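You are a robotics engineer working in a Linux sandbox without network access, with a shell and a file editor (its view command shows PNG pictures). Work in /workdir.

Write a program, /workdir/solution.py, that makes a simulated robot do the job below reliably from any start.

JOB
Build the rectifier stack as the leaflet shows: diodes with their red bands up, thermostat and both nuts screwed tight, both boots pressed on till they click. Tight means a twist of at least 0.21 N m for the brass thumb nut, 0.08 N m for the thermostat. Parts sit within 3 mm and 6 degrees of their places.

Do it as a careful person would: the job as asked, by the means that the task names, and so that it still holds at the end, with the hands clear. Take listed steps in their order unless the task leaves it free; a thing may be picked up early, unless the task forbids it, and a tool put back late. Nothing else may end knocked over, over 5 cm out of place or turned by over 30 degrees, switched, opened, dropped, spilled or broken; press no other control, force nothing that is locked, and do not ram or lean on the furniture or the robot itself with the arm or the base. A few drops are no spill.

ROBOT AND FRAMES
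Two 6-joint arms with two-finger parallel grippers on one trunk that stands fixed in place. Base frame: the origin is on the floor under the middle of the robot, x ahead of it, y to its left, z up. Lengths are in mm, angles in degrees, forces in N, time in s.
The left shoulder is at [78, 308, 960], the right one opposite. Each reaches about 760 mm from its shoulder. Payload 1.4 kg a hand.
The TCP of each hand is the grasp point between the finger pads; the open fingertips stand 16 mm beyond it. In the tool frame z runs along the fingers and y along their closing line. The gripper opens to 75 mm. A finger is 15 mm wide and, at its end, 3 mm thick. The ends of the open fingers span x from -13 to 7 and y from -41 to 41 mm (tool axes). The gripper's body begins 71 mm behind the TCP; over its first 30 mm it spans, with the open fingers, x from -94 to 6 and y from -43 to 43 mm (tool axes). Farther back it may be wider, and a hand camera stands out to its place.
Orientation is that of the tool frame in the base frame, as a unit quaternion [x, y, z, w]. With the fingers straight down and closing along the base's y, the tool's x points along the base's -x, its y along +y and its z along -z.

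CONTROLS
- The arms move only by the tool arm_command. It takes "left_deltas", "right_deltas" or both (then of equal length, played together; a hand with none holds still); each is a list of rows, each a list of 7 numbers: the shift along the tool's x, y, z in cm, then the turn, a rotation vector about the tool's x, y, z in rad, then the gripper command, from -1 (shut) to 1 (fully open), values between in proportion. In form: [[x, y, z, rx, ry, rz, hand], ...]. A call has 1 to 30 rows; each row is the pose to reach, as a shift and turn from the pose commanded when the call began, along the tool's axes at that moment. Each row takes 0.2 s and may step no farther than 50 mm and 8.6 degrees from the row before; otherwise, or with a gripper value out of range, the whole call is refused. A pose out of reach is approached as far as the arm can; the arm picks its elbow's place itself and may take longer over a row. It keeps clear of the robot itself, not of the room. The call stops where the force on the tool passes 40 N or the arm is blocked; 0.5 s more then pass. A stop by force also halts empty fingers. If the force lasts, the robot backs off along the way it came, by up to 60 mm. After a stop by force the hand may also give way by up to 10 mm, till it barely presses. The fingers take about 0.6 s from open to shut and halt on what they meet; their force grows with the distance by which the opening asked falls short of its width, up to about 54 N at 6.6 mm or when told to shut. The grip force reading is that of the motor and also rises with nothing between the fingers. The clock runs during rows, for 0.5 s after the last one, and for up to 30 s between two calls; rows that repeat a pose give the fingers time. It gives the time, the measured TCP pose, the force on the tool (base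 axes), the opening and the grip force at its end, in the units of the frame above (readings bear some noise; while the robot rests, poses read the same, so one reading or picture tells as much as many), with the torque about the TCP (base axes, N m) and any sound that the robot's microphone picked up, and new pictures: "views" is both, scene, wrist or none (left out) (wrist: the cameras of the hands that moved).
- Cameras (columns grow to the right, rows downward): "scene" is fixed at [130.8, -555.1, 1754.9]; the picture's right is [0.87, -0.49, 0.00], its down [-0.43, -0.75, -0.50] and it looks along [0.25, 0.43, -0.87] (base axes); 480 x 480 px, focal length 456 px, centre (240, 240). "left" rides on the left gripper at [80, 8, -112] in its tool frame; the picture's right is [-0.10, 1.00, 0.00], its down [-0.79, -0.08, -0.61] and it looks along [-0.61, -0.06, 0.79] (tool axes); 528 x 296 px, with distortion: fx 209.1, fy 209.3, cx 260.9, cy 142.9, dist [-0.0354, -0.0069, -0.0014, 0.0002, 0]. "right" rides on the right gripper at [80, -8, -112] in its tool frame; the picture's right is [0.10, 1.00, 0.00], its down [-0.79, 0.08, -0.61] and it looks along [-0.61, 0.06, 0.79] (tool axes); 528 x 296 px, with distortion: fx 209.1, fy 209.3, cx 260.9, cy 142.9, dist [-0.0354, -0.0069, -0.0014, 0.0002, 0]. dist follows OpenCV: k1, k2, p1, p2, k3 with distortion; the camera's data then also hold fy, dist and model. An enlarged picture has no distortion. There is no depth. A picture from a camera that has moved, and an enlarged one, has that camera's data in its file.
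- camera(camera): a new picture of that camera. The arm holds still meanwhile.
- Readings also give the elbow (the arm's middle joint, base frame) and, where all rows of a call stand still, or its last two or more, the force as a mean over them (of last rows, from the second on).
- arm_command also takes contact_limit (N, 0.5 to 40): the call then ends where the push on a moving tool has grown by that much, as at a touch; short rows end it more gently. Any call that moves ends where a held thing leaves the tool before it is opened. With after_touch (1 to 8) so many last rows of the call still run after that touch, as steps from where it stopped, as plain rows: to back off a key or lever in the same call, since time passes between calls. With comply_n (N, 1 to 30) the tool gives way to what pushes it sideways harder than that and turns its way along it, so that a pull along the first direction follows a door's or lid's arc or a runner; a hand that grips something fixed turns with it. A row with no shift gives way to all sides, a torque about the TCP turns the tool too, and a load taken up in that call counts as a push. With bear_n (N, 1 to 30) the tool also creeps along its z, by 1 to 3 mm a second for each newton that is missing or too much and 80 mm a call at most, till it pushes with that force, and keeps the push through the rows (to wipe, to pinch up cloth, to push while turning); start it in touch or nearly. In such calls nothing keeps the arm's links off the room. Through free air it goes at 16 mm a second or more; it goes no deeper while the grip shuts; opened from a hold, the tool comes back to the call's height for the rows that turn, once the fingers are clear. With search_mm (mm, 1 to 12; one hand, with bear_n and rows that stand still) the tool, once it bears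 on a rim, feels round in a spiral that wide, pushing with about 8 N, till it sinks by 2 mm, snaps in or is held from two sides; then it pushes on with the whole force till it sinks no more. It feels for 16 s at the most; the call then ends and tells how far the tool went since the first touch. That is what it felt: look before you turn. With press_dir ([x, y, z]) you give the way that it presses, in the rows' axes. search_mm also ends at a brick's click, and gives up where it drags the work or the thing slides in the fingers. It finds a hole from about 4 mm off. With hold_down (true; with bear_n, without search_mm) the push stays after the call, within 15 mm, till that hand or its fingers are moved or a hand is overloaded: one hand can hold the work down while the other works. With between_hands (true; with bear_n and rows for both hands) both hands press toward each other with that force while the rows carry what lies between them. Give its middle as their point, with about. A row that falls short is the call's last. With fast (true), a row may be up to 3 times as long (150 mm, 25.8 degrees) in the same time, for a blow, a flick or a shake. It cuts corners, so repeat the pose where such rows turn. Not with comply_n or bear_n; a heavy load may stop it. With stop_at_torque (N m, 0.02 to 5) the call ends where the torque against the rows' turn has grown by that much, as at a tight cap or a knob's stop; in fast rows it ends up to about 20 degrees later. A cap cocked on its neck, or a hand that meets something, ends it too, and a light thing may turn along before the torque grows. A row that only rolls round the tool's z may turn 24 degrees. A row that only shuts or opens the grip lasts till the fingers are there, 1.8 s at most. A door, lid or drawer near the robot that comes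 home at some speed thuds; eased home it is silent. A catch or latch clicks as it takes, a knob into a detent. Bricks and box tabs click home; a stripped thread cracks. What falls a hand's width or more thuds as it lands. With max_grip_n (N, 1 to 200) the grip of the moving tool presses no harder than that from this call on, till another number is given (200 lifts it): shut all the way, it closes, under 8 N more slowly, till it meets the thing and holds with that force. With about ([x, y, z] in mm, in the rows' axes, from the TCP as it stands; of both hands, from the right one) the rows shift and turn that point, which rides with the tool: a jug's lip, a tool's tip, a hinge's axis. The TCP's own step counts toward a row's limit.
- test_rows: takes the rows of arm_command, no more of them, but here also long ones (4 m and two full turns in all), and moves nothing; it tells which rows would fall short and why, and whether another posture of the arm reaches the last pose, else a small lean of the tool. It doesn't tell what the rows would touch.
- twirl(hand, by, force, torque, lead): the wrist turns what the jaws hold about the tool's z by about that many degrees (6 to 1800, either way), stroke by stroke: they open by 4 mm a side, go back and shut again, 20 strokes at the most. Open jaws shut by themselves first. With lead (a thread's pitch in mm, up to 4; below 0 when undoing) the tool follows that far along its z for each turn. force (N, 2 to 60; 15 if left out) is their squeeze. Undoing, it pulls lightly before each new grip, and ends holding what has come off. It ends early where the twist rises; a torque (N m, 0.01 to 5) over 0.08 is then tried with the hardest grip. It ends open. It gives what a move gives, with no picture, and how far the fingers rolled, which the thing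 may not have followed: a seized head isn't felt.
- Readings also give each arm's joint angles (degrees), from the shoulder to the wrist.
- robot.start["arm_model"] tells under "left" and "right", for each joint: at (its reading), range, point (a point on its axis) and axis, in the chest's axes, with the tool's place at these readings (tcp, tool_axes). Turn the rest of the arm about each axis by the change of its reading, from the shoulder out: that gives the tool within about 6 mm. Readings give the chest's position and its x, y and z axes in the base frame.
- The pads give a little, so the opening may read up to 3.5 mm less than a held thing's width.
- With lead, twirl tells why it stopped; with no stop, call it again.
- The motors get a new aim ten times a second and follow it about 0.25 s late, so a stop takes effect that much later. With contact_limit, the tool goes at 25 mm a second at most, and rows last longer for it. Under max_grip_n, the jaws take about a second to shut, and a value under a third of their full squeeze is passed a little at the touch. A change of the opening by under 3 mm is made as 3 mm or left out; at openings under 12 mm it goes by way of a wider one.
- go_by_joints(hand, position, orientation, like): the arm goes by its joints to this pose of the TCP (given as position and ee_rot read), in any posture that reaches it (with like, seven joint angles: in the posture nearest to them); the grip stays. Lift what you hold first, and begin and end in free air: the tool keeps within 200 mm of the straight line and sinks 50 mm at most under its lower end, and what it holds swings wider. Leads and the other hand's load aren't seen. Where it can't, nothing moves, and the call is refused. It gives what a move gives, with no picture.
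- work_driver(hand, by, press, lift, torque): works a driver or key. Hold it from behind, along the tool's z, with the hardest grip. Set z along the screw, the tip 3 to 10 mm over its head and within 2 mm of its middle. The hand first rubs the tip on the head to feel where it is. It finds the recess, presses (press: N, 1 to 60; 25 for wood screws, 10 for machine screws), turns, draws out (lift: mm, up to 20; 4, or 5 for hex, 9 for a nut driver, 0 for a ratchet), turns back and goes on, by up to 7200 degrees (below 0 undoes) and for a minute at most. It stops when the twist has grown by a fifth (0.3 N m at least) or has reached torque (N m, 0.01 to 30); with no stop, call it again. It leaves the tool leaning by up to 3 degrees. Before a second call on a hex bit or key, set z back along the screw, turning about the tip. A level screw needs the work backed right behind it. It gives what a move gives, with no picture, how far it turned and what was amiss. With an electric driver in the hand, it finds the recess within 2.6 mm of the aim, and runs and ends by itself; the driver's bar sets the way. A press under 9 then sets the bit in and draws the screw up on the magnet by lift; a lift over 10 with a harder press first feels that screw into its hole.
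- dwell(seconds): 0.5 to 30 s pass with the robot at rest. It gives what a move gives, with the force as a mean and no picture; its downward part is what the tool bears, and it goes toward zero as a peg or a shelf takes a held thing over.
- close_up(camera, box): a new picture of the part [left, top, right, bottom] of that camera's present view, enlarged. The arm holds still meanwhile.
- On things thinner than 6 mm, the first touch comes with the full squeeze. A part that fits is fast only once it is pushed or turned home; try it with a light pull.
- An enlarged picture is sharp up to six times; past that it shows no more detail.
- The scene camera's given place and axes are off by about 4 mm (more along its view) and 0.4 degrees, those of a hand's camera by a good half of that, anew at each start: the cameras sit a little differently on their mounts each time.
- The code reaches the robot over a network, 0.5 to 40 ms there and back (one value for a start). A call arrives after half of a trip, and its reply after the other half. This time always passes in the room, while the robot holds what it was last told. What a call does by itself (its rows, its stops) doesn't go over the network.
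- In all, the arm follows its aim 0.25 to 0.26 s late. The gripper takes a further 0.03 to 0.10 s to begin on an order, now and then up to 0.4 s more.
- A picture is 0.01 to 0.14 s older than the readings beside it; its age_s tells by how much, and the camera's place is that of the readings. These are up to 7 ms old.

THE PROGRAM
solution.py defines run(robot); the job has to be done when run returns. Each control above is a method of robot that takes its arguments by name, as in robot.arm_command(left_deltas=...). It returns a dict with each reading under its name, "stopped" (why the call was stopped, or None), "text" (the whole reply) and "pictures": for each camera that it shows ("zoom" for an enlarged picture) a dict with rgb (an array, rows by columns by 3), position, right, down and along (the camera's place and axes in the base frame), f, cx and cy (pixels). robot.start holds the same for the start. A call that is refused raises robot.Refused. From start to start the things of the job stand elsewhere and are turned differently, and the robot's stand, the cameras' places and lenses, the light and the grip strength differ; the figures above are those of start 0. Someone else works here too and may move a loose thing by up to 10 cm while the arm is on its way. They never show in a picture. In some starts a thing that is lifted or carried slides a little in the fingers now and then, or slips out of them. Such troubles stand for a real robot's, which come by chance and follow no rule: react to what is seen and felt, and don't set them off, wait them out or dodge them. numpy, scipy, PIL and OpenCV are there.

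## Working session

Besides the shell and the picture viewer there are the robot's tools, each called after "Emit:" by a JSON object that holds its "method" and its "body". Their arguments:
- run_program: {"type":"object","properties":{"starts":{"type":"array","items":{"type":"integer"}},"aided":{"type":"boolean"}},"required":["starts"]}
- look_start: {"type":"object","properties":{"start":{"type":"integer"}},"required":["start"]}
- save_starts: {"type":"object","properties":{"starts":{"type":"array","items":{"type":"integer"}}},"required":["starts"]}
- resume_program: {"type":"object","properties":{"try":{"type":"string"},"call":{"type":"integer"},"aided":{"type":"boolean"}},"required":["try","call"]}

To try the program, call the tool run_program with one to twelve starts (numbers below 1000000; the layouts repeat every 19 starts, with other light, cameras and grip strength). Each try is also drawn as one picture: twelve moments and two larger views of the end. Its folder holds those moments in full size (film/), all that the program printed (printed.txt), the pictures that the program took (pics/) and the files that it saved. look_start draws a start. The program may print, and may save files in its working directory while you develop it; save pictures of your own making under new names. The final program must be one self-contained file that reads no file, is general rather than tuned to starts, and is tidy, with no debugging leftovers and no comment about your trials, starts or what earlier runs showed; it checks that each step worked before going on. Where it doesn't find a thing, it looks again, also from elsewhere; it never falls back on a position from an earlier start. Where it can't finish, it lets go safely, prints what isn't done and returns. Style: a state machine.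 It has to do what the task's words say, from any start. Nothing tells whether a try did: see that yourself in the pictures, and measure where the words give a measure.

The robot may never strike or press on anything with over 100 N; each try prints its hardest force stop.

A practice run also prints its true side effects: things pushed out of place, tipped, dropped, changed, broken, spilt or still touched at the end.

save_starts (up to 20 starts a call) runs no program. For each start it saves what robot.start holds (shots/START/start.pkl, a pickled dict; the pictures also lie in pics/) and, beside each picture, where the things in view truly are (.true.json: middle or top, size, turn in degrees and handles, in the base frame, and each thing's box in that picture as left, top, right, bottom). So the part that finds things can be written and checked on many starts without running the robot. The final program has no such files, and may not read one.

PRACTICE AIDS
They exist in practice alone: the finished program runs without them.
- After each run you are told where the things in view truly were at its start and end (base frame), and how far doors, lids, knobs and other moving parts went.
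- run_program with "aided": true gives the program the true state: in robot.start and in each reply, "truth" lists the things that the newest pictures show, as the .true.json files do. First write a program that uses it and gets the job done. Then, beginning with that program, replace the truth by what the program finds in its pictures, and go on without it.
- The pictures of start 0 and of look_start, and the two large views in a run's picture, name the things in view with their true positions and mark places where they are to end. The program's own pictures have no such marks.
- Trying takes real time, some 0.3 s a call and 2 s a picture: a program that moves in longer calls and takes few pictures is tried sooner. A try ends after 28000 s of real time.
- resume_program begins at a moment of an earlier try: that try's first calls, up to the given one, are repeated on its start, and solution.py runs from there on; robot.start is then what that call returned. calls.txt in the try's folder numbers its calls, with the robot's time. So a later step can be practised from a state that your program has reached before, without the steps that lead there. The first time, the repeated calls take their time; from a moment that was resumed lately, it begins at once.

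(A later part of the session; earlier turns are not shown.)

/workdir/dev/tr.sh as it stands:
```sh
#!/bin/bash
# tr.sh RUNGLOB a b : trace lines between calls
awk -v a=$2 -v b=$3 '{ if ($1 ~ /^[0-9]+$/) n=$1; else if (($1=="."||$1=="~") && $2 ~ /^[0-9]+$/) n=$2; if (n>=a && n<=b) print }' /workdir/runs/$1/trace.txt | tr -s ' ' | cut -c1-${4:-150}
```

```bash
cd /workdir/dev; ./tr.sh '037*113' 179 215 170;  ./tr.sh '037*113' 267 300 170 | grep -v hover
```

```text
 ~ 180 look_at_base 0.50/0.65 n576 d [-5.5 2.8 -0.10] r [0.24 0.09 3.3]
 found lowerh[443,1]0.00 washer[439,-313]0.00 lowerb[379,518]0.86 locato[654,99]0.73 upperb[680,-264]0.71 upperh[721,471]0.70 collar[319,46]0.87 diode[354,267]0.83 diode[
 cpu 14.9
180 SITE_BASE 
 base [443 1 730] -100.1 None
180 CHOOSE_PART 
180 PLAN thermostat
 move build right lean -24 w 22 cost 10.7 from [393 -167 740] r 367 lying to [391 11 775]
180 INSPECT thermostat
 . anchor 181 was [0.10 0.04 0.63] now [-0.40 0.20 0.00] 
 ~ 183 look_at 0.56/0.56 n218 d [-0.74 -0.39 -0.96] r [0.08 0.78 1.6]
183 GRASP thermostat
 . 184 r grasp z 751.0 lag [-0.15 -0.66 -1.0] [-0.10 -0.00 -0.00] F [-6 -2 1] tq -0.02 gap 36.1 
 . 185 r grasp z 748.1 lag [-0.05 -0.75 0.33] [-0.20 0.10 -0.10] F [-2 0 0] tq -0.01 gap 36.1 
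 . 186 r grip z 748.0 lag [-0.05 -0.95 0.23] [-0.20 0.10 -0.20] F [-2 -1 0] tq 0.04 gap 20.9 
 . 187 r rise z 775.9 lag [0.87 -0.35 -1.9] [-0.30 0.00 -0.10] F [1 0 0] tq 0.01 gap 20.9 
187 CARRY thermostat
 ~ 188 look_in_hand 0.64/0.66 n151 d [-1.1 0.22 2.4] r [-0.18 0.51 0.45]
 ~ 188 look_in_hand 0.77/0.77 n149 d [-1.5 0.10 2.2] r [-1.0 -2.3 0.90]
190 ALIGN thermostat
 ~ 192 look_at_base 0.60/0.61 n501 d [1.4 2.6 1.0] r [0.16 0.17 -0.04]
 ~ 192 look_in_hand 0.61/0.64 n123 d [2.1 0.22 -2.6] r [0.24 0.48 -0.54]
 ~ 192 look_in_hand 0.64/0.64 n123 d [2.2 0.23 -2.8] r [0.45 0.41 -0.42]
 . 193 r hover z 812.1 lag [-0.08 -1.6 -1.4] [-0.20 0.10 -0.00] F [-3 -1 2] tq 0.00 gap 20.9 
193 ALIGN thermostat
 ~ 195 look_at_base 0.59/0.59 n481 d [-0.88 1.3 0.90] r [0.11 0.08 0.09]
 ~ 195 look_in_hand 0.66/0.66 n125 d [0.13 0.01 -0.24] r [0.02 -0.04 -0.04]
195 INSERT thermostat
 . 196 r hover z 807.4 lag [0.26 -1.0 -0.27] [-0.20 0.20 0.00] F [-3 -2 2] tq 0.01 gap 20.9 
 . 197 r insert z 802.7 lag [0.65 1.2 3.3] [0.30 -0.40 0.10] F [0 -1 3] tq -0.01 gap 20.9 
 . 198 r hover z 807.0 lag [-0.63 0.55 -0.40] [-0.00 0.10 0.20] F [-1 0 -2] tq 0.03 gap 20.9 
 . 199 r insert z 802.6 lag [1.3 0.67 3.3] [0.50 -0.20 0.30] F [-2 -1 3] tq -0.03 gap 20.9 
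 . 200 r hover z 806.8 lag [-0.53 -0.13 -0.49] [0.20 0.30 0.10] F [1 1 -2] tq 0.05 gap 20.9 
 . 201 r insert z 802.7 lag [1.3 0.78 3.5] [0.70 -0.20 0.30] F [-1 -1 3] tq -0.05 gap 20.9 
 . 202 r hover z 810.5 lag [-0.85 -0.75 -0.72] [0.10 0.30 0.20] F [0 0 -1] tq 0.03 gap 20.9 
202 ALIGN thermostat
 ~ 204 look_at_base 0.60/0.60 n476 d [1.3 -0.55 1.4] r [0.18 0.07 -0.20]
 ~ 204 look_in_hand 0.66/0.66 n126 d [0.12 0.05 -0.20] r [0.18 -0.08 -0.33]
 ~ 204 look_in_hand 0.66/0.66 n127 d [0.12 0.04 -0.20] r [0.30 -0.09 -0.25]
204 INSERT thermostat
 . 205 r hover z 808.9 lag [-0.12 -0.53 1.3] [-0.10 -0.10 0.10] F [-2 -1 0] tq -0.03 gap 20.9 
 . 206 r insert z 802.6 lag [0.95 1.3 3.4] [0.40 -0.50 0.20] F [-2 -1 4] tq -0.04 gap 20.9 
 . 207 r hover z 806.8 lag [-0.56 0.95 -0.37] [-0.10 -0.20 0.20] F [1 0 -2] tq 0.01 gap 20.9 
 . 208 r insert z 802.6 lag [0.33 1.4 3.4] [0.40 -0.70 0.40] F [-1 0 3] tq 0.01 gap 20.9 
 . 209 r hover z 807.4 lag [-1.3 -0.26 0.25] [-0.10 0.10 -0.00] F [-1 0 -1] tq 0.00 gap 20.9 
 . 210 r insert z 802.2 lag [-1.6 0.67 3.2] [0.30 0.30 0.10] F [-2 -2 5] tq 0.00 gap 20.9 
 . 211 r hover z 810.2 lag [-0.58 0.02 -0.78] [0.10 0.20 -0.00] F [-1 0 -2] tq 0.03 gap 20.9 
211 ALIGN thermostat
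 ~ 213 look_at_base 0.61/0.61 n480 d [-0.87 0.62 1.3] r [0.12 0.02 0.11]
 ~ 213 look_in_hand 0.63/0.63 n128 d [0.71 0.05 -1.1] r [0.17 0.00 -0.35]
 ~ 213 look_in_hand 0.63/0.63 n129 d [0.77 0.04 -1.2] r [0.29 -0.04 -0.26]
213 INSERT thermostat
 . 214 r hover z 806.9 lag [-0.84 -0.64 -0.21] [-0.00 -0.10 -0.20] F [-4 -2 2] tq -0.02 gap 20.9 
 . 215 r insert z 802.5 lag [0.65 1.7 3.0] [0.50 -0.50 0.10] F [-1 -1 3] tq -0.03 gap 20.9 
 ~ 267 look_at_base 0.58/0.59 n476 d [-0.68 0.32 1.5] r [0.26 0.06 0.11]
 ~ 267 look_in_hand 0.62/0.62 n125 d [-0.02 0.07 0.06] r [0.20 -0.02 -0.34]
267 INSERT thermostat
 TROUBLE the thermostat does not go on
267 RECOVER thermostat
 . 268 r recover z 840.5 lag [-0.73 -0.44 -0.05] [-0.10 0.10 0.00] F [-2 -2 0] tq 0.00 gap 20.9 
268 CARRY thermostat
 ~ 269 look_in_hand 0.65/0.65 n150 d [0.14 -0.05 -0.31] r [-0.14 0.07 0.22]
270 ALIGN thermostat
 ~ 272 look_at_base 0.63/0.64 n476 d [0.67 -2.8 1.3] r [-0.04 0.11 -0.26]
 ~ 272 look_in_hand 0.64/0.64 n115 d [0.14 -0.03 -0.10] r [-0.22 -0.06 0.40]
 ~ 272 look_in_hand 0.64/0.64 n115 d [0.16 -0.02 -0.15] r [-0.40 -0.07 0.34]
272 INSERT thermostat
 . 274 r insert z 802.6 lag [0.72 1.4 3.0] [0.20 -0.10 -0.10] F [0 -2 3] tq 0.03 gap 20.9 
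 . 276 r insert z 802.9 lag [2.1 0.03 3.6] [0.00 -0.10 -0.30] F [-1 -1 3] tq 0.04 gap 20.9 
 . 278 r insert z 802.9 lag [1.5 0.16 3.8] [-0.10 -0.30 -0.40] F [1 0 3] tq 0.02 gap 20.9 
279 ALIGN thermostat
 ~ 281 look_at_base 0.62/0.62 n457 d [0.33 -0.16 1.8] r [0.03 0.10 -0.09]
 ~ 281 look_in_hand 0.60/0.60 n127 d [0.07 -0.10 -0.11] r [-0.22 0.10 0.36]
 ~ 281 look_in_hand 0.63/0.64 n128 d [-3.0 0.01 3.9] r [0.81 -0.11 -0.69]
281 INSERT thermostat
 . 283 r insert z 802.6 lag [2.1 1.8 2.9] [0.30 -0.60 -0.10] F [0 -2 2] tq 0.02 gap 20.9 
 . 285 r insert z 802.6 lag [1.5 0.89 2.7] [0.20 -0.60 -0.20] F [-1 0 2] tq 0.00 gap 20.9 
 . 287 r insert z 802.6 lag [-0.07 0.65 2.4] [-0.00 -0.50 -0.20] F [-1 -1 3] tq 0.04 gap 20.9 
288 ALIGN thermostat
 ~ 290 look_at_base 0.61/0.62 n475 d [0.23 -0.23 1.5] r [-0.01 0.13 -0.05]
 ~ 290 look_in_hand 0.59/0.59 n125 d [0.06 0.01 -0.08] r [0.11 -0.06 -0.22]
 ~ 290 look_in_hand 0.60/0.61 n122 d [-2.9 -0.17 3.8] r [-0.21 -0.18 0.14]
290 INSERT thermostat
 . 292 r insert z 802.8 lag [2.2 0.31 3.2] [0.20 -0.60 -0.20] F [-1 0 4] tq -0.02 gap 20.9 
 . 294 r insert z 803.0 lag [1.2 1.1 3.3] [-0.30 -0.50 -0.10] F [-1 -2 1] tq 0.02 gap 20.9 
 . 296 r insert z 802.7 lag [1.5 0.56 3.0] [0.50 -0.50 0.10] F [-1 -1 3] tq 0.03 gap 20.9 
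297 ALIGN thermostat
 ~ 299 look_at_base 0.60/0.61 n464 d [-0.37 0.77 1.5] r [0.02 0.12 -0.06]
 ~ 299 look_in_hand 0.66/0.66 n121 d [0.09 -0.85 -0.14] r [-0.55 0.07 0.44]
299 INSERT thermostat
```

```bash
cd /workdir/dev; R=../runs/037_start105; Q=../runs/037_start113; python3 sheet.py 2 0.6 $R/o0147_look_at_base.jpg $R/o0147_look_in_hand.jpg $Q/o0195_look_at_base.jpg $Q/o0195_look_in_hand.jpg; python3 -c "
import cv2;print(cv2.imread('/tmp/a.png').shape)"; cat sheet.py; cat fit.py
```

```text
(710, 2534, 3)
import sys,glob
from PIL import Image, ImageDraw
def sheet(ims,cols,out='/tmp/a.png',scale=1,labels=None):
    ims=[Image.open(i) if isinstance(i,str) else (i if isinstance(i,Image.Image) else Image.fromarray(i)) for i in ims]
    w=int(max(i.width for i in ims)*scale);h=int(max(i.height for i in ims)*scale)
    W=Image.new('RGB',(w*cols,h*((len(ims)+cols-1)//cols)))
    for k,i in enumerate(ims):
        i=i.convert('RGB').resize((int(i.width*scale),int(i.height*scale)),Image.LANCZOS)
        if labels: ImageDraw.Draw(i).text((3,3),str(labels[k]),fill=(255,255,0))
        W.paste(i,((k%cols)*w,(k//cols)*h))
    W.save(out)
if __name__=='__main__':
    sheet(sys.argv[3:],int(sys.argv[1]),scale=float(sys.argv[2]),labels=[f.split('/')[-1] for f in sys.argv[3:]])

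# ------------------------------------------------------------------ shapes


class Shape:
    """Sharp edges and solids of a rigid thing, in its own frame (z up)."""

    def __init__(self):
        self.lines, self.rings, self.cones, self.boxes, self.drums = [], [], [], [], []

    def loop(self, corners, z):
        pts = [(x, y, z) for x, y in corners]
        self.lines += list(zip(pts, pts[1:] + pts[:1]))
        return self

    def slab(self, corners, z0, z1):
        return self.loop(corners, z0).loop(corners, z1)

    def block(self, x0, x1, y0, y1, z0, z1):
        self.boxes.append((x0, y0, z0, x1, y1, z1))
        return self

    def ring(self, x, y, z, r):
        self.rings.append((x, y, z, r))
        return self

    def drum(self, x, y, r, z0, z1, rims=(0, 1)):
        self.drums.append((x, y, r, z0, z1))
        self.cones.append((x, y, r, z0, z1))
        for k in rims:
            self.ring(x, y, (z0, z1)[k], r)
        return self

    def add(self, other, x=0.0, y=0.0, z=0.0):
        d = np.array([x, y, z])
        self.lines += [(d + a, d + b) for a, b in other.lines]
        self.rings += [(a + x, b + y, c + z, r) for a, b, c, r in other.rings]
        self.cones += [(a + x, b + y, r, c + z, e + z) for a, b, r, c, e in other.cones]
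        self.drums += [(a + x, b + y, r, c + z, e + z) for a, b, r, c, e in other.drums]
        self.boxes += [tuple(np.add(b, np.tile(d, 2))) for b in other.boxes]
        return self

    def outline(self, eye, step):
        """Points and directions of the edges that an eye at `eye` could see."""
        lines = list(self.lines)
        for x, y, r, z0, z1 in self.cones:
            dx, dy = eye[0] - x, eye[1] - y
            dist = np.hypot(dx, dy)
            if dist > 1.05 * r:
                for side in (-1, 1):
                    a = np.arctan2(dy, dx) + side * np.arccos(r / dist)
                    u, v = x + r * np.cos(a), y + r * np.sin(a)
                    lines.append(((u, v, z0), (u, v, z1)))
        pts, dirs = [], []
        for a, b in lines:
            a, d = np.asarray(a, float), np.subtract(b, a)
            length = np.linalg.norm(d)
            n = int(np.clip(length / step, 2, 40))
            pts.append(a + np.outer((np.arange(n) + 0.5) / n, d))
            dirs.append(np.tile(d / length, (n, 1)))
        for x, y, z, r in self.rings:
            n = int(np.clip(2 * np.pi * r / step, 12, 64))
            a = np.arange(n) * 2 * np.pi / n
            pts.append(np.c_[x + r * np.cos(a), y + r * np.sin(a), np.full(n, z)])
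            dirs.append(np.c_[-np.sin(a), np.cos(a), np.zeros(n)])
        pts, dirs = np.vstack(pts), np.vstack(dirs)
        seen = ~self.hides(eye, pts, -0.25)
        return pts[seen], dirs[seen]

    def hides(self, eye, pts, grow=0.0):
        """Which of the points lie behind one of the solids, each grown by `grow`."""
        d = pts - eye
        d = np.where(np.abs(d) < 1e-9, 1e-9, d)
        behind = np.zeros(len(pts), bool)
        for box in self.boxes:
            t0 = (np.array(box[:3]) - grow - eye) / d
            t1 = (np.array(box[3:]) + grow - eye) / d
            near, far = np.minimum(t0, t1).max(1), np.maximum(t0, t1).min(1)
            behind |= (near < far) & (near < 1) & (far > 0)
        flat = d[:, 0] ** 2 + d[:, 1] ** 2
        for x, y, r, z0, z1 in self.drums:
            ex, ey = eye[0] - x, eye[1] - y
            mid = -(ex * d[:, 0] + ey * d[:, 1]) / flat
            gap = mid ** 2 - (ex * ex + ey * ey - (r + grow) ** 2) / flat
            half = np.sqrt(np.maximum(gap, 0))
            t0, t1 = (z0 - grow - eye[2]) / d[:, 2], (z1 + grow - eye[2]) / d[:, 2]
            near = np.maximum(mid - half, np.minimum(t0, t1))
            far = np.minimum(mid + half, np.maximum(t0, t1))
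            behind |= (gap > 0) & (near < far) & (near < 1) & (far > 0)
        return behind

    def hulls(self):
        """The corners of each solid."""
        boxes = [[(x, y, z) for x in b[0::3] for y in b[1::3] for z in b[2::3]] for b in self.boxes]
        drums = [np.r_[circle(r, z0, 10, x, y), circle(r, z1, 10, x, y)] for x, y, r, z0, z1 in self.drums]
        return [np.array(hull, float) for hull in boxes + drums]

    def distance(self, pts):
        """How far points are from the nearest solid; negative inside."""
        nearest = np.full(pts.shape[:-1], np.inf)
        for box in np.array(self.boxes).reshape(-1, 2, 3):
            out = np.maximum(box[0] - pts, pts - box[1])
            nearest = np.minimum(nearest, np.linalg.norm(np.maximum(out, 0), axis=-1) + np.minimum(out.max(-1), 0))
        for x, y, r, z0, z1 in self.drums:
            side = np.hypot(pts[..., 0] - x, pts[..., 1] - y) - r
            end = np.maximum(z0 - pts[..., 2], pts[..., 2] - z1)
            nearest = np.minimum(nearest, np.hypot(np.maximum(side, 0), np.maximum(end, 0)) + np.minimum(np.maximum(side, end), 0))
        return nearest


def rect(x0, x1, y0, y1):
    return [(x0, y0), (x1, y0), (x1, y1), (x0, y1)]


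# ---------------------------------------------------------------- pictures


class View:
    """An undistorted picture with the pose that its camera is taken to have."""

    def __init__(self, picture, T):
        self.rgb = np.ascontiguousarray(picture['rgb'])
        self.smooth = cv2.GaussianBlur(self.rgb.astype(np.float32), (0, 0), 0.7)
        self.f = float(picture['f'])
        self.centre = np.array([picture['cx'], picture['cy']], float) - 0.5
        self.height, self.width = self.rgb.shape[:2]
        self.T = T
        self.blocked = np.zeros((self.height, self.width), bool)
        self.colours = {}
        self._tensor = None

    @property
    def eye(self):
        return self.T[:3, 3]

    def project(self, pts):
        """Pixels and depths of points."""
        c = (np.asarray(pts, float) - self.eye) @ self.T[:3, :3]
        depth = c[..., 2]
        return self.centre + self.f * c[..., :2] / np.maximum(depth, 1.0)[..., None], depth

    def rays(self, px):
        xy = (np.asarray(px, float) - self.centre) / self.f
        return np.concatenate([xy, np.ones(xy.shape[:-1] + (1,))], -1) @ self.T[:3, :3].T

    def on_plane(self, px, z):
        ray = self.rays(px)
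        return self.eye + ray * ((z - self.eye[2]) / np.minimum(ray[..., 2], -1e-3))[..., None]

    def shows(self, pts, margin=3):
        px, depth = self.project(pts)
        ok = (depth > 30) & (px > margin).all(-1) & (px < (self.width - 1 - margin, self.height - 1 - margin)).all(-1)
        at = np.where(ok[..., None], px, 0).round().astype(int)
        return ok & ~self.blocked[at[..., 1], at[..., 0]]

    def sample(self, px, image=None):
        px = np.asarray(px, np.float32)
        grid = px.reshape(-1, px.shape[-2], 2) if px.ndim > 2 else px.reshape(1, -1, 2)
        out = cv2.remap(self.smooth if image is None else image, grid, None, cv2.INTER_LINEAR,
                        borderMode=cv2.BORDER_REPLICATE)
        return out.reshape(px.shape[:-1] + out.shape[2:])

    def edge_maps(self):
        """Saturated edge strength across each of twelve directions."""
        if self._tensor is None:
            img = cv2.GaussianBlur(self.smooth, (0, 0), 0.9)
            img = img / np.sqrt(img.mean(2, keepdims=True) / 160 + 0.2)
            gx, gy = (cv2.Sobel(img, cv2.CV_32F, *o, scale=0.125) for o in ((1, 0), (0, 1)))
            xx, xy, yy = (gx * gx).sum(2), (gx * gy).sum(2), (gy * gy).sum(2)
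            maps = []
            for a in np.arange(12) * np.pi / 12:
                c, s = float(np.cos(a)), float(np.sin(a))
                across = c * c * xx + 2 * c * s * xy + s * s * yy
                g = np.maximum(across - 3 * (xx + yy - across), 0)
                maps.append(np.where(self.blocked, 0.15, g / (g + 30)).astype(np.float32))
            self._tensor = maps
        return self._tensor


# ------------------------------------------------ fitting shapes to pictures


def hidden(view, pts, others):
    """Which points lie behind one of the other shapes, given as (shape, pose)."""
    behind = np.zeros(len(pts), bool)
    for shape, T in others:
        back = inv(T)
        behind |= shape.hides(apply(back, view.eye), apply(back, pts), 1.0)
    return behind


def visible_edges(view, shape, T, others=(), spacing=5.0):
    """Edge points of a shape at pose T that the view shows, with their pixels and normals."""
    shape = shape[view] if isinstance(shape, dict) else shape
    eye = apply(inv(T), view.eye)
    step = spacing * max(np.linalg.norm(eye), 100.0) / view.f
    pts, dirs = shape.outline(eye, step)
    pts, dirs = apply(T, pts), dirs @ T[:3, :3].T
    ok = view.shows(pts) & ~hidden(view, pts, others)
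    pts, dirs = pts[ok], dirs[ok]
    px = view.project(pts)[0]
    along = view.project(pts + 0.1 * dirs)[0] - px
    along /= np.linalg.norm(along, axis=1, keepdims=True) + 1e-9
    return pts, px, np.c_[along[:, 1], -along[:, 0]]


def find_edges(view, px, normal, reach):
    """Offset along each normal to the best colour step, and how clear that step is."""
    s = np.arange(-reach - 1.5, reach + 1.51, 0.5)
    line = px[:, None] + s[None, :, None] * normal[:, None]
    along = np.c_[-normal[:, 1], normal[:, 0]][:, None]
    profile = sum(view.sample(line + k * along) for k in (-1.6, 0, 1.6)) / 3
    slope = np.linalg.norm(profile[:, 4:] - profile[:, :-4], axis=2) / 2
    level = np.sqrt(profile[:, 2:-2].mean(2) / 160 + 0.2)
    s = s[2:-2]
    peak = np.zeros_like(slope, bool)
    peak[:, 1:-1] = (slope[:, 1:-1] >= slope[:, :-2]) & (slope[:, 1:-1] > slope[:, 2:])
    g = (slope / level) ** 2
    clear = g / (g + 40)
    merit = np.where(peak, clear * g ** 0.1 * np.exp(-0.8 * (s / reach) ** 2), 0)
    k = np.clip(merit.argmax(1), 1, len(s) - 2)
    rows = np.arange(len(px))
    a, b, c = slope[rows, k - 1], slope[rows, k], slope[rows, k + 1]
    nudge = np.clip(0.25 * (a - c) / np.minimum(a - 2 * b + c, -1e-6), -0.25, 0.25)
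    return s[k] + nudge, np.where(merit.max(1) > 0, clear[rows, k], 0)


def twist(T, move, pivot):
    """T after a shift move[:3] and a turn move[3:] about the pivot, both in base axes."""
    R = rot(move[3:])
    return pose(R, pivot + move[:3] - R @ pivot) @ T


class Fit:
    """A fitted pose, the share of edge points that agree with it, and its spread."""

    def __init__(self, T, share=0.0, count=0, cov=None, pivot=None, cost=0.0):
        self.T, self.share, self.count, self.cov, self.pivot, self.cost = T, share, count, cov, pivot, cost

    @property
    def merit(self):
        return self.share - 0.006 * self.cost

    def spread(self, point):
        """Standard deviations (x, y, z) of where the fit puts a point."""
        if self.cov is None:
            return np.full(3, np.inf)
        J = np.c_[np.eye(3), np.cross(np.eye(3), point - self.pivot).T]
        return np.sqrt(np.diag(J @ self.cov @ J.T))


def refine(views, shape, guess, sigma, pivot, others=(), start=None, reaches=(5, 3.5, 2.5, 2, 2)):
    """Robust least-squares fit of a shape's edges; sigma holds the doubt in the guess (mm, degrees)."""
    prior = np.diag(1 / (np.asarray(sigma, float) * np.repeat([1, np.pi / 180], 3)) ** 2)
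    move = np.zeros(6) if start is None else start.copy()
    for reach in reaches:
        T = twist(guess, move, pivot)
        rows, offsets, clears = [], [], []
        for view in views:
            pts, px, normal = visible_edges(view, shape, T, others)
            if len(pts) < 3:
                continue
            offset, clear = find_edges(view, px, normal, reach)
            depth = view.project(pts)[1]
            across = np.c_[normal, -(normal * (px - view.centre)).sum(1) / view.f] * (view.f / depth)[:, None]
            across = across @ view.T[:3, :3].T
            rows.append(np.c_[across, np.cross(pts - pivot - move[:3], across)])
            offsets.append(offset)
            clears.append(clear)
        if sum(map(len, rows)) < 10:
            return Fit(T)
        J, offset, clear = np.vstack(rows), np.concatenate(offsets), np.concatenate(clears)
        step = np.zeros(6)
        for scale in (reach / 2, reach / 3, reach / 4, reach / 5):
            w = clear / (1 + ((offset - J @ step) / scale) ** 2) ** 2 / 0.6 ** 2
            H = J.T @ (w[:, None] * J) + prior
            step = np.linalg.solve(H, J.T @ (w * offset) - prior @ move)
        move += step
    agree = clear * np.exp(-0.5 * ((offset - J @ step) / 0.7) ** 2)
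    return Fit(twist(guess, move, pivot), agree.mean(), len(agree), np.linalg.inv(H), pivot,
               min(move @ prior @ move, 60.0))


def edge_sample(view, shape, T, others, count):
    """Some of the edge points that show: their places, their pixels, and the edge map for each."""
    pts, px, normal = visible_edges(view, shape, T, others)
    keep = np.linspace(0, len(pts) - 1, min(len(pts), count)).astype(int)
    return pts[keep], px[keep], (np.arctan2(normal[keep, 1], normal[keep, 0]) * 12 / np.pi).round().astype(int) % 12


def best_shifts(view, shape, T, others, reach, count):
    """The shifts in the picture (pixels) at which the shape's edges match best."""
    pts, px, bins = edge_sample(view, shape, T, others, 260)
    if len(pts) < 10:
        return [], None
    maps = [np.pad(m, reach, constant_values=0.1) for m in view.edge_maps()]
    total = np.zeros((2 * reach + 1,) * 2, np.float32)
    for (u, v), k in zip(px.round().astype(int), bins):
        total += maps[k][v:v + 2 * reach + 1, u:u + 2 * reach + 1]
    total /= len(pts)
    tops = np.argwhere(total >= cv2.dilate(total, np.ones((7, 7), np.uint8)))
    tops = tops[np.argsort(-total[tops[:, 0], tops[:, 1]])[:count]]
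    return [(total[v, u], np.array([u, v]) - reach) for v, u in tops], pts.mean(0)


def best_moves(view, shape, guess, sigma, pivot, others, count):
    """The shifts and turns at which the shape's edges match best, bred from random ones on ever sharper maps."""
    pts, _, bins = edge_sample(view, shape, guess, others, 140)
    if len(pts) < 10:
        return []
    scale, rng = np.asarray(sigma, float) * np.repeat([1, np.pi / 180], 3), np.random.default_rng(0)
    elite = np.zeros((60, 6))
    for spread, blur in ((1, 7), (0.45, 5), (0.3, 3), (0.2, 3), (0.12, 1), (0.06, 1)):
        draws = np.r_[elite, np.repeat(elite, 30, 0) + spread * rng.normal(size=(1800, 6))]
        maps = np.array([cv2.GaussianBlur(cv2.dilate(m, np.ones((blur, blur))), (0, 0), blur / 2.3) for m in view.edge_maps()])
        maps = np.pad(maps, ((0, 0), (1, 1), (1, 1)), constant_values=0.15)
        moves = draws * scale
        px = view.project(apply_all(pose(rot(moves[:, 3:]), pivot + moves[:, :3]), pts - pivot))[0].round().astype(int) + 1
        score = maps[bins, px[..., 1].clip(0, view.height + 1), px[..., 0].clip(0, view.width + 1)].mean(1)
        elite = draws[np.argsort(0.004 * (draws ** 2).sum(1) - score)[:60]]
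    unlike = np.tril(np.linalg.norm(elite[:, None] - elite, axis=2) < 0.5, -1).sum(1) == 0
    return list(elite[unlike][:count] * scale)


def locate(views, shape, guess, sigma, pivot=None, others=(), reach=25, turns=(0,), tries=3, bred=0):
    """Search `reach` pixels around the guess, at each of the turns about the vertical, and by `bred` free moves; then refine."""
    view = views[0]
    pivot = guess[:3, 3] if pivot is None else pivot
    doubt = np.diag((np.asarray(sigma, float) * np.repeat([1, np.pi / 180], 3)) ** 2)
    starts = []
    for turn in np.radians(turns):
        base = np.r_[np.cross(turn * UP, pivot - guess[:3, 3]), turn * UP]
        shifts, middle = best_shifts(view, shape, twist(guess, base, pivot), others, int(reach), tries)
        for score, shift in shifts:
            at = view.project(middle)[0]
            basis = np.r_[np.eye(3), np.cross(np.eye(3), middle - pivot)]
            J = ((view.project(middle + 0.01 * basis)[0] - at) / 0.01).T
            starts.append((score, base + doubt @ J.T @ np.linalg.solve(J @ doubt @ J.T + 0.01 * np.eye(2), shift)))
    starts = [s for _, s in sorted(starts, key=lambda s: -s[0])[:tries]] + [np.zeros(6)]
    fits = [refine(views, shape, guess, sigma, pivot, others, s, (8, 6, 4, 3, 2.5, 2, 2)) for s in starts]
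    if bred:
        fits += [refine(views, shape, guess, sigma, pivot, others, s) for s in best_moves(view, shape, guess, sigma, pivot, others, bred)]
    return max(fits, key=lambda f: f.merit)
```

View /tmp/a.png

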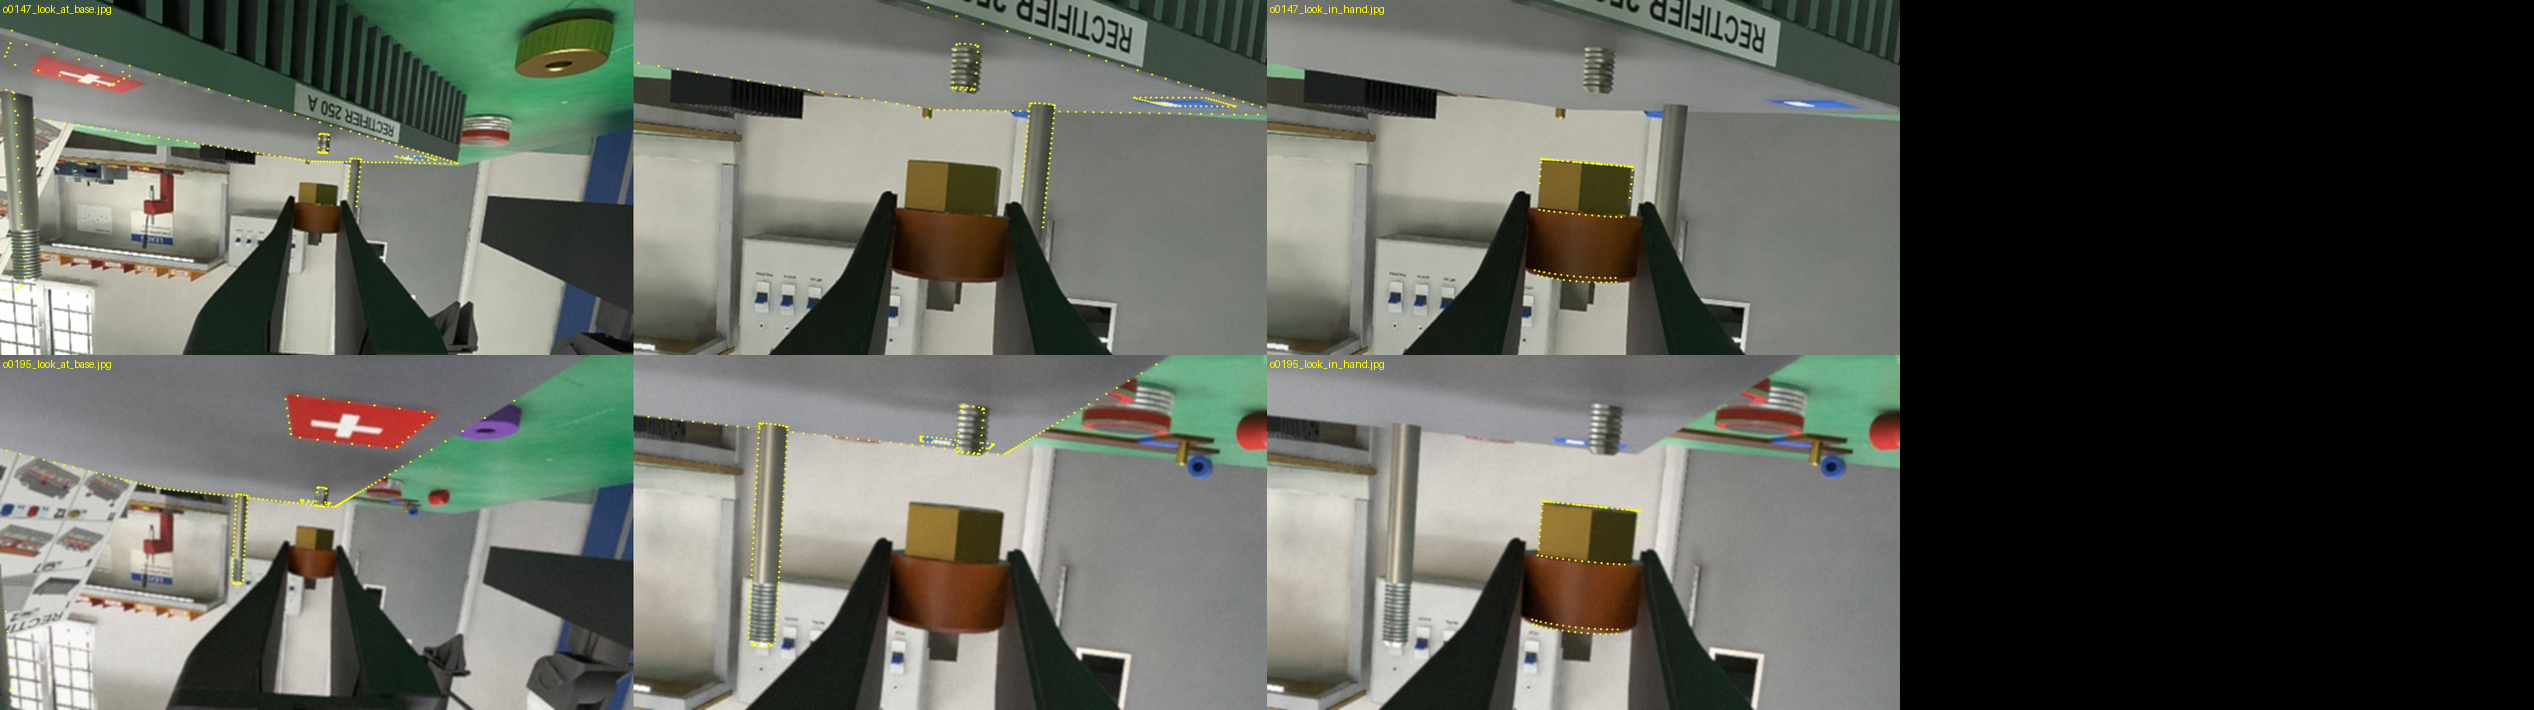

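```bash
cd /workdir/dev; ./tr.sh '037*105' 272 320 170 | grep -v "hover\|look_in_hand" | cut -c1-150 | tail -42; ls ../runs/037_start105/film/
```

```text
 ~ 284 look_at_base 0.50/0.51 n415 d [-3.0 -1.2 0.35] r [-0.06 -0.03 -0.23]
284 INSERT thermostat
 . 286 r insert z 798.6 lag [-0.66 -0.23 -0.51] [-0.10 -0.00 0.20] F [0 0 1] tq 0.02 gap 20.8 
286 LOWER thermostat
 . 287 r lower z 798.2 lag [-0.75 -0.13 -0.41] [-0.10 0.00 0.30] F [-1 -3 1] tq 0.03 gap 20.8 
 . 288 r grip z 798.8 lag [-0.15 0.77 0.19] [-0.10 -0.00 0.20] F [-2 -1 1] tq -0.01 gap 30.7 
 . 289 r rise z 827.4 lag [-0.01 0.11 -1.2] [-0.10 0.10 0.20] F [0 0 -2] tq 0.05 gap 30.7 
289 VERIFY thermostat
 ~ 291 look_at_base 0.59/0.60 n321 d [2.6 -1.6 0.28] r [-0.10 -0.08 0.43]
 ~ 291 verify 0.47/0.65 n189 d [-2.2 2.5 -2.0] r [0.14 0.33 -0.00]
 ~ 291 verify 0.65/0.69 n189 d [-2.1 3.2 0.88] r [0.18 0.42 -0.00]
 CHECK 0.65 0.58 [-3.8 -0.24 0.89] -2.1 0.46
291 SCREW thermostat
 . anchor 294 was [1.5 0.19 -1.8] now [-0.10 -0.20 0.10] 
 ~ 297 look_at_base 0.42/0.57 n121 d [1.2 -5.2 2.7] r [-0.73 -0.14 3.1]
 . 298 l screw z 802.0 lag [-0.32 0.63 0.74] [-0.10 0.40 -0.10] F [-2 2 1] tq -0.03 gap 35.6 
 . 299 l screw z 801.4 lag [-3.0 0.55 -0.19] [0.30 0.60 -0.40] F [-2 2 0] tq 0.01 gap 20.5 
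 . 300 l screw z 801.2 lag [-0.17 4.0 0.65] [1.0 0.10 0.40] F [-2 2 1] tq 0.05 gap 20.5 
 . 301 l screw z 801.5 lag [-3.3 1.2 -0.09] [0.40 0.80 -0.00] F [-2 1 0] tq -0.01 gap 20.8 
 . 302 l screw z 801.7 lag [-2.4 4.2 1.2] [1.4 0.60 0.40] F [-2 3 0] tq 0.03 gap 20.8 
 . 303 l screw z 801.0 lag [-3.0 2.1 -0.59] [0.20 0.70 -0.20] F [1 -2 1] tq -0.01 gap 20.8 
 . 304 l screw z 801.3 lag [-2.2 4.4 0.75] [1.1 0.40 0.40] F [-4 2 0] tq 0.04 gap 20.8 
 . 305 l screw z 802.0 lag [-2.7 0.95 0.41] [0.20 0.70 -0.10] F [-2 2 0] tq 0.00 gap 20.5 
 . 306 l screw z 801.5 lag [0.53 5.1 0.95] [1.1 -0.40 0.40] F [4 -1 1] tq 0.05 gap 20.5 
 . 307 l screw z 802.0 lag [-0.78 -1.2 0.31] [0.20 0.20 -0.20] F [-1 1 0] tq -0.05 gap 20.5 
 . 308 l screw z 801.6 lag [0.23 0.98 0.85] [0.00 -0.10 0.30] F [-2 2 1] tq 0.03 gap 20.5 
 . 309 l screw z 801.8 lag [-0.88 -0.35 0.11] [0.10 0.20 -0.20] F [-1 1 0] tq 0.04 gap 20.5 
 . 310 l screw z 801.6 lag [0.83 1.2 0.95] [0.60 -0.50 0.30] F [2 0 4] tq 0.00 gap 20.5 
 . 311 l screw z 801.7 lag [-0.68 -0.25 -0.09] [-0.00 0.00 -0.10] F [0 0 -2] tq -0.02 gap 0.00 
 TROUBLE the fingers missed the thermostat
311 RECOVER thermostat
 . 312 l grip z 801.5 lag [-0.78 -0.35 -0.29] [-0.00 0.00 -0.10] F [0 0 0] tq 0.02 gap 36.0 
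 . 313 l rise z 846.5 lag [-0.62 -0.50 -0.26] [-0.00 0.00 -0.10] F [0 0 -2] tq -0.02 gap 36.0 
313 VERIFY thermostat
 ~ 315 look_at_base 0.70/0.77 n235 d [7.3 -4.5 -0.03] r [-0.16 -0.09 0.63]
 ~ 315 verify 0.03/0.03 n183 d [-0.06 0.01 -0.43] r [-0.01 -0.14 0.00]
 CHECK 0.03 0.02 [-0.04 -0.04 0.46] -0.43 0.14
315 SEARCH thermostat
320 SURVEY 
 . anchor 322 was [1.7 0.35 -1.9] now [0.60 -0.20 -0.20] 
 . anchor 324 was [0.26 0.99 1.1] now [0.50 0.30 -0.20] 
 . anchor 344 was [0.61 -0.05 -0.84] now [0.20 0.10 0.10] 
00_0s.png
01_28s.png
02_65s.png
03_93s.png
04_124s.png
05_210s.png
06_263s.png
07_366s.png
08_453s.png
09_570s.png
10_787s.png
11_849s.png
```

```bash
cd /workdir/dev; ./tr.sh '037*111' 510 545 170 | grep -v "hover\|look_at_base" | cut -c1-150;  ./tr.sh '037*111' 587 620 170 | grep -v "hover\|look_at_base" | cut -c1-150
```

```text
 ~ 510 verify 0.90/0.91 n70 d [0.03 -0.18 0.07] r [0.03 -0.06 0.00]
 CHECK 0.90 0.84 [-0.10 -0.15 0.07] 0.07 0.07
510 CHOOSE_PART 
510 PLAN washer
 move build right lean 34 w 24 cost 2.5 from [635 -522 742] r 616 to [271 -102 821]
510 INSPECT washer
 ~ 512 look_at 0.85/0.86 n118 d [1.6 1.6 -1.6] r [0.01 -0.25 -0.02]
512 GRASP washer
 . 513 r grasp z 765.5 lag [-0.53 -0.64 1.4] [0.00 0.30 0.10] F [-2 1 0] tq 0.02 gap 36.6 
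 . 514 r grasp z 757.9 lag [-0.23 -0.50 1.0] [0.00 0.40 0.20] F [-4 2 1] tq 0.02 gap 36.6 
 . 515 r grasp z 755.3 lag [-0.23 -0.78 0.95] [0.00 0.30 0.20] F [7 -3 -2] tq -0.06 gap 36.6 
 . 516 r grip z 754.9 lag [-0.13 -0.78 0.45] [-0.20 -0.00 0.10] F [1 -1 -1] tq -0.03 gap 29.8 
 . 517 r grip z 754.9 lag [-0.23 -0.98 0.45] [-0.20 -0.00 0.10] F [1 0 0] tq 0.01 gap 35.6 
 . 518 r rise z 790.4 lag [0.40 -0.29 -2.0] [-0.20 0.10 0.10] F [0 1 -2] tq -0.02 gap 35.6 
518 PLAN washer
 move build right lean 34 w 24 cost 2.6 from [635 -520 742] r 615 to [271 -102 821]
518 INSPECT washer
 ~ 520 look_at 0.88/0.90 n116 d [2.2 -1.1 -2.4] r [-0.11 -0.03 0.00]
520 GRASP washer
 . 521 r grasp z 765.9 lag [0.03 -0.02 2.3] [0.10 -0.10 0.30] F [0 0 1] tq 0.04 gap 35.6 
 . 522 r grasp z 758.2 lag [0.16 -0.13 2.1] [0.30 0.00 0.50] F [-1 0 1] tq 0.04 gap 35.6 
 . 523 r grasp z 755.0 lag [0.26 0.29 1.3] [0.20 -0.10 0.60] F [-1 0 2] tq 0.04 gap 35.6 
 . 524 r grip z 755.0 lag [1.2 -0.51 1.3] [-0.10 -0.10 -0.00] F [2 -2 1] tq 0.00 gap 22.6 
 . 525 r rise z 781.3 lag [-0.11 0.37 -2.4] [0.10 0.30 0.10] F [-3 1 -2] tq 0.00 gap 22.6 
525 CARRY washer
 ~ 526 look_in_hand 0.87/0.89 n101 d [-2.0 0.01 1.6] r [0.41 0.97 -0.29]
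527 ALIGN washer
 ~ 529 look_in_hand 0.79/0.79 n90 d [0.03 0.01 -0.06] r [-0.14 0.05 0.10]
529 INSERT washer
 . 531 r insert z 848.9 lag [0.25 0.06 0.93] [-0.10 -0.20 0.10] F [0 0 1] tq -0.02 gap 22.6 
 . 532 r insert z 844.8 lag [0.18 -0.18 0.86] [-0.10 0.00 0.00] F [-2 0 1] tq -0.05 gap 22.6 
532 LOWER washer
 . 533 r lower z 840.2 lag [-0.19 0.08 0.98] [-0.10 -0.20 0.10] F [1 0 1] tq 0.00 gap 22.6 
 . 534 r lower z 837.1 lag [0.04 0.93 3.1] [0.50 0.00 0.20] F [-1 -1 8] tq 0.02 gap 22.6 
 . 535 r grip z 833.7 lag [-0.66 0.43 -0.26] [0.10 0.20 0.20] F [2 -1 0] tq 0.02 gap 32.5 
 . 536 r rise z 863.6 lag [-0.19 0.15 -0.39] [0.10 0.00 0.10] F [-2 0 0] tq -0.03 gap 32.5 
536 VERIFY washer
 ~ 538 verify 0.76/0.78 n65 d [-0.36 1.0 -0.46] r [0.01 0.01 0.00]
 CHECK 0.76 0.78 [0.46 0.99 -0.46] -0.46 0.02
538 CHOOSE_PART 
538 PLAN washer
 move build right lean 44 w 24 cost 5.7 from [688 -525 742] r 666 to [409 33 821]
538 INSPECT washer
 ~ 540 look_at 0.87/0.89 n109 d [3.3 2.3 -2.0] r [-0.36 -0.43 0.06]
540 SEARCH washer
545 SURVEY 
 . anchor 546 was [0.57 0.88 -0.62] now [0.10 -0.50 0.40] 
 . anchor 549 was [0.67 0.38 -0.22] now [0.10 0.00 0.00] 
 . anchor 569 was [-0.44 -0.90 -0.21] now [0.00 0.20 -0.10] 
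 found lowerh[340,-35]0.00 locato[340,-35]0.84 lowerb[340,-35]0.78 sleeve[271,-103]0.84 collar[409,33]0.82 collar[271,-103]0.79 sleeve[409,33]0.75 dio
 cpu 10.6
588 SITE_BASE 
 base [340 -35 730] 44.6 None
588 CHOOSE_PART 
588 PLAN washer
 move build right lean 44 w 24 cost 5.7 from [689 -523 742] r 667 to [409 33 821]
588 INSPECT washer
 . anchor 589 was [0.86 -0.40 -0.01] now [-0.10 0.40 -0.20] 
 ~ 591 look_at 0.84/0.86 n113 d [0.94 -2.3 -1.9] r [-0.62 0.15 0.10]
591 GRASP washer
 . 592 r grasp z 763.8 lag [-0.60 -0.58 0.91] [-0.00 0.20 0.20] F [2 -1 1] tq 0.02 gap 36.0 
 . 593 r grasp z 757.8 lag [-0.01 -0.47 1.7] [0.00 0.10 0.30] F [-2 0 1] tq 0.01 gap 36.0 
 . 594 r grasp z 754.9 lag [-0.22 -0.76 1.3] [0.00 0.10 0.30] F [0 0 2] tq 0.02 gap 36.0 
 . 595 r grip z 754.9 lag [1.3 -0.26 1.3] [-0.10 -0.40 0.10] F [4 0 0] tq 0.02 gap 22.6 
 . 596 r rise z 782.6 lag [-0.98 -0.75 -0.99] [0.00 0.10 -0.10] F [11 -3 -2] tq -0.06 gap 22.6 
596 CARRY washer
 ~ 597 look_in_hand 0.94/0.94 n101 d [0.34 -0.07 -0.44] r [0.05 0.67 -0.04]
599 ALIGN washer
 ~ 601 look_in_hand 0.89/0.89 n86 d [0.15 0.07 -0.18] r [-0.02 0.05 0.03]
601 INSERT washer
 . 603 r insert z 847.3 lag [0.07 -0.24 0.82] [0.20 -0.00 0.10] F [-1 -1 2] tq 0.02 gap 22.6 
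 . 604 r insert z 842.9 lag [0.01 -0.10 0.44] [0.10 0.10 0.10] F [1 0 1] tq 0.06 gap 22.6 
604 LOWER washer
 . 605 r lower z 838.4 lag [-0.05 -0.16 1.2] [0.20 -0.00 0.10] F [0 1 1] tq 0.05 gap 22.6 
 . 606 r lower z 835.9 lag [0.79 0.27 3.5] [0.30 -0.20 0.10] F [-1 -2 6] tq -0.03 gap 22.6 
 . 607 r grip z 833.7 lag [0.49 0.27 1.3] [0.20 0.10 0.30] F [0 1 1] tq 0.05 gap 32.5 
 . 608 r rise z 860.8 lag [0.08 0.44 -1.7] [-0.10 0.20 0.10] F [0 0 -2] tq -0.01 gap 32.5 
608 VERIFY washer
 ~ 610 verify 0.00/0.00 n0 d [-0.00 -0.00 -0.00] r [0.00 0.00 0.00]
 ~ 610 verify 0.19/0.20 n46 d [0.06 0.01 0.03] r [2.1 3.1 0.00]
 ~ 610 verify 0.46/0.59 n180 d [-4.0 2.2 -1.8] r [-17.5 -0.66 0.00]
 CHECK 0.46 0.02 [-1.4 4.4 17.1] 17.1 17.5
610 PLAN washer
 move build left lean 22 w 24 cost 0.54 from [404 38 838] r 431 to [408 36 821]
610 INSPECT washer
 . anchor 612 was [0.57 0.98 -0.72] now [0.40 -0.10 0.10] 
 ~ 615 look_at 0.23/0.29 n129 d [5.1 5.3 -2.5] r [0.84 -0.18 10.6]
615 SEARCH washer
620 SURVEY 
 . anchor 622 was [-0.44 0.20 -0.81] now [0.40 -0.20 0.40] 
 . anchor 624 was [0.47 -0.12 -0.22] now [0.00 0.00 0.00] 
 . anchor 644 was [-0.04 0.00 -0.41] now [0.10 0.30 -0.10] 
```

```bash
cd /workdir/dev; R=../runs/037_start105; Q=../runs/037_start111; python3 - <<'E'
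import cv2,numpy as np,glob
R='/workdir/runs/037_start105/';Q='/workdir/runs/037_start111/'
fs=[R+'o0297_look_at_base.jpg',R+'o0315_look_at_base.jpg',Q+'o0610_look_at_base.jpg']
ims=[cv2.resize(cv2.imread(f),(1400,393)) for f in fs]
cv2.imwrite('/tmp/a.png',np.vstack(ims))
E
```

```text
(no output)
```

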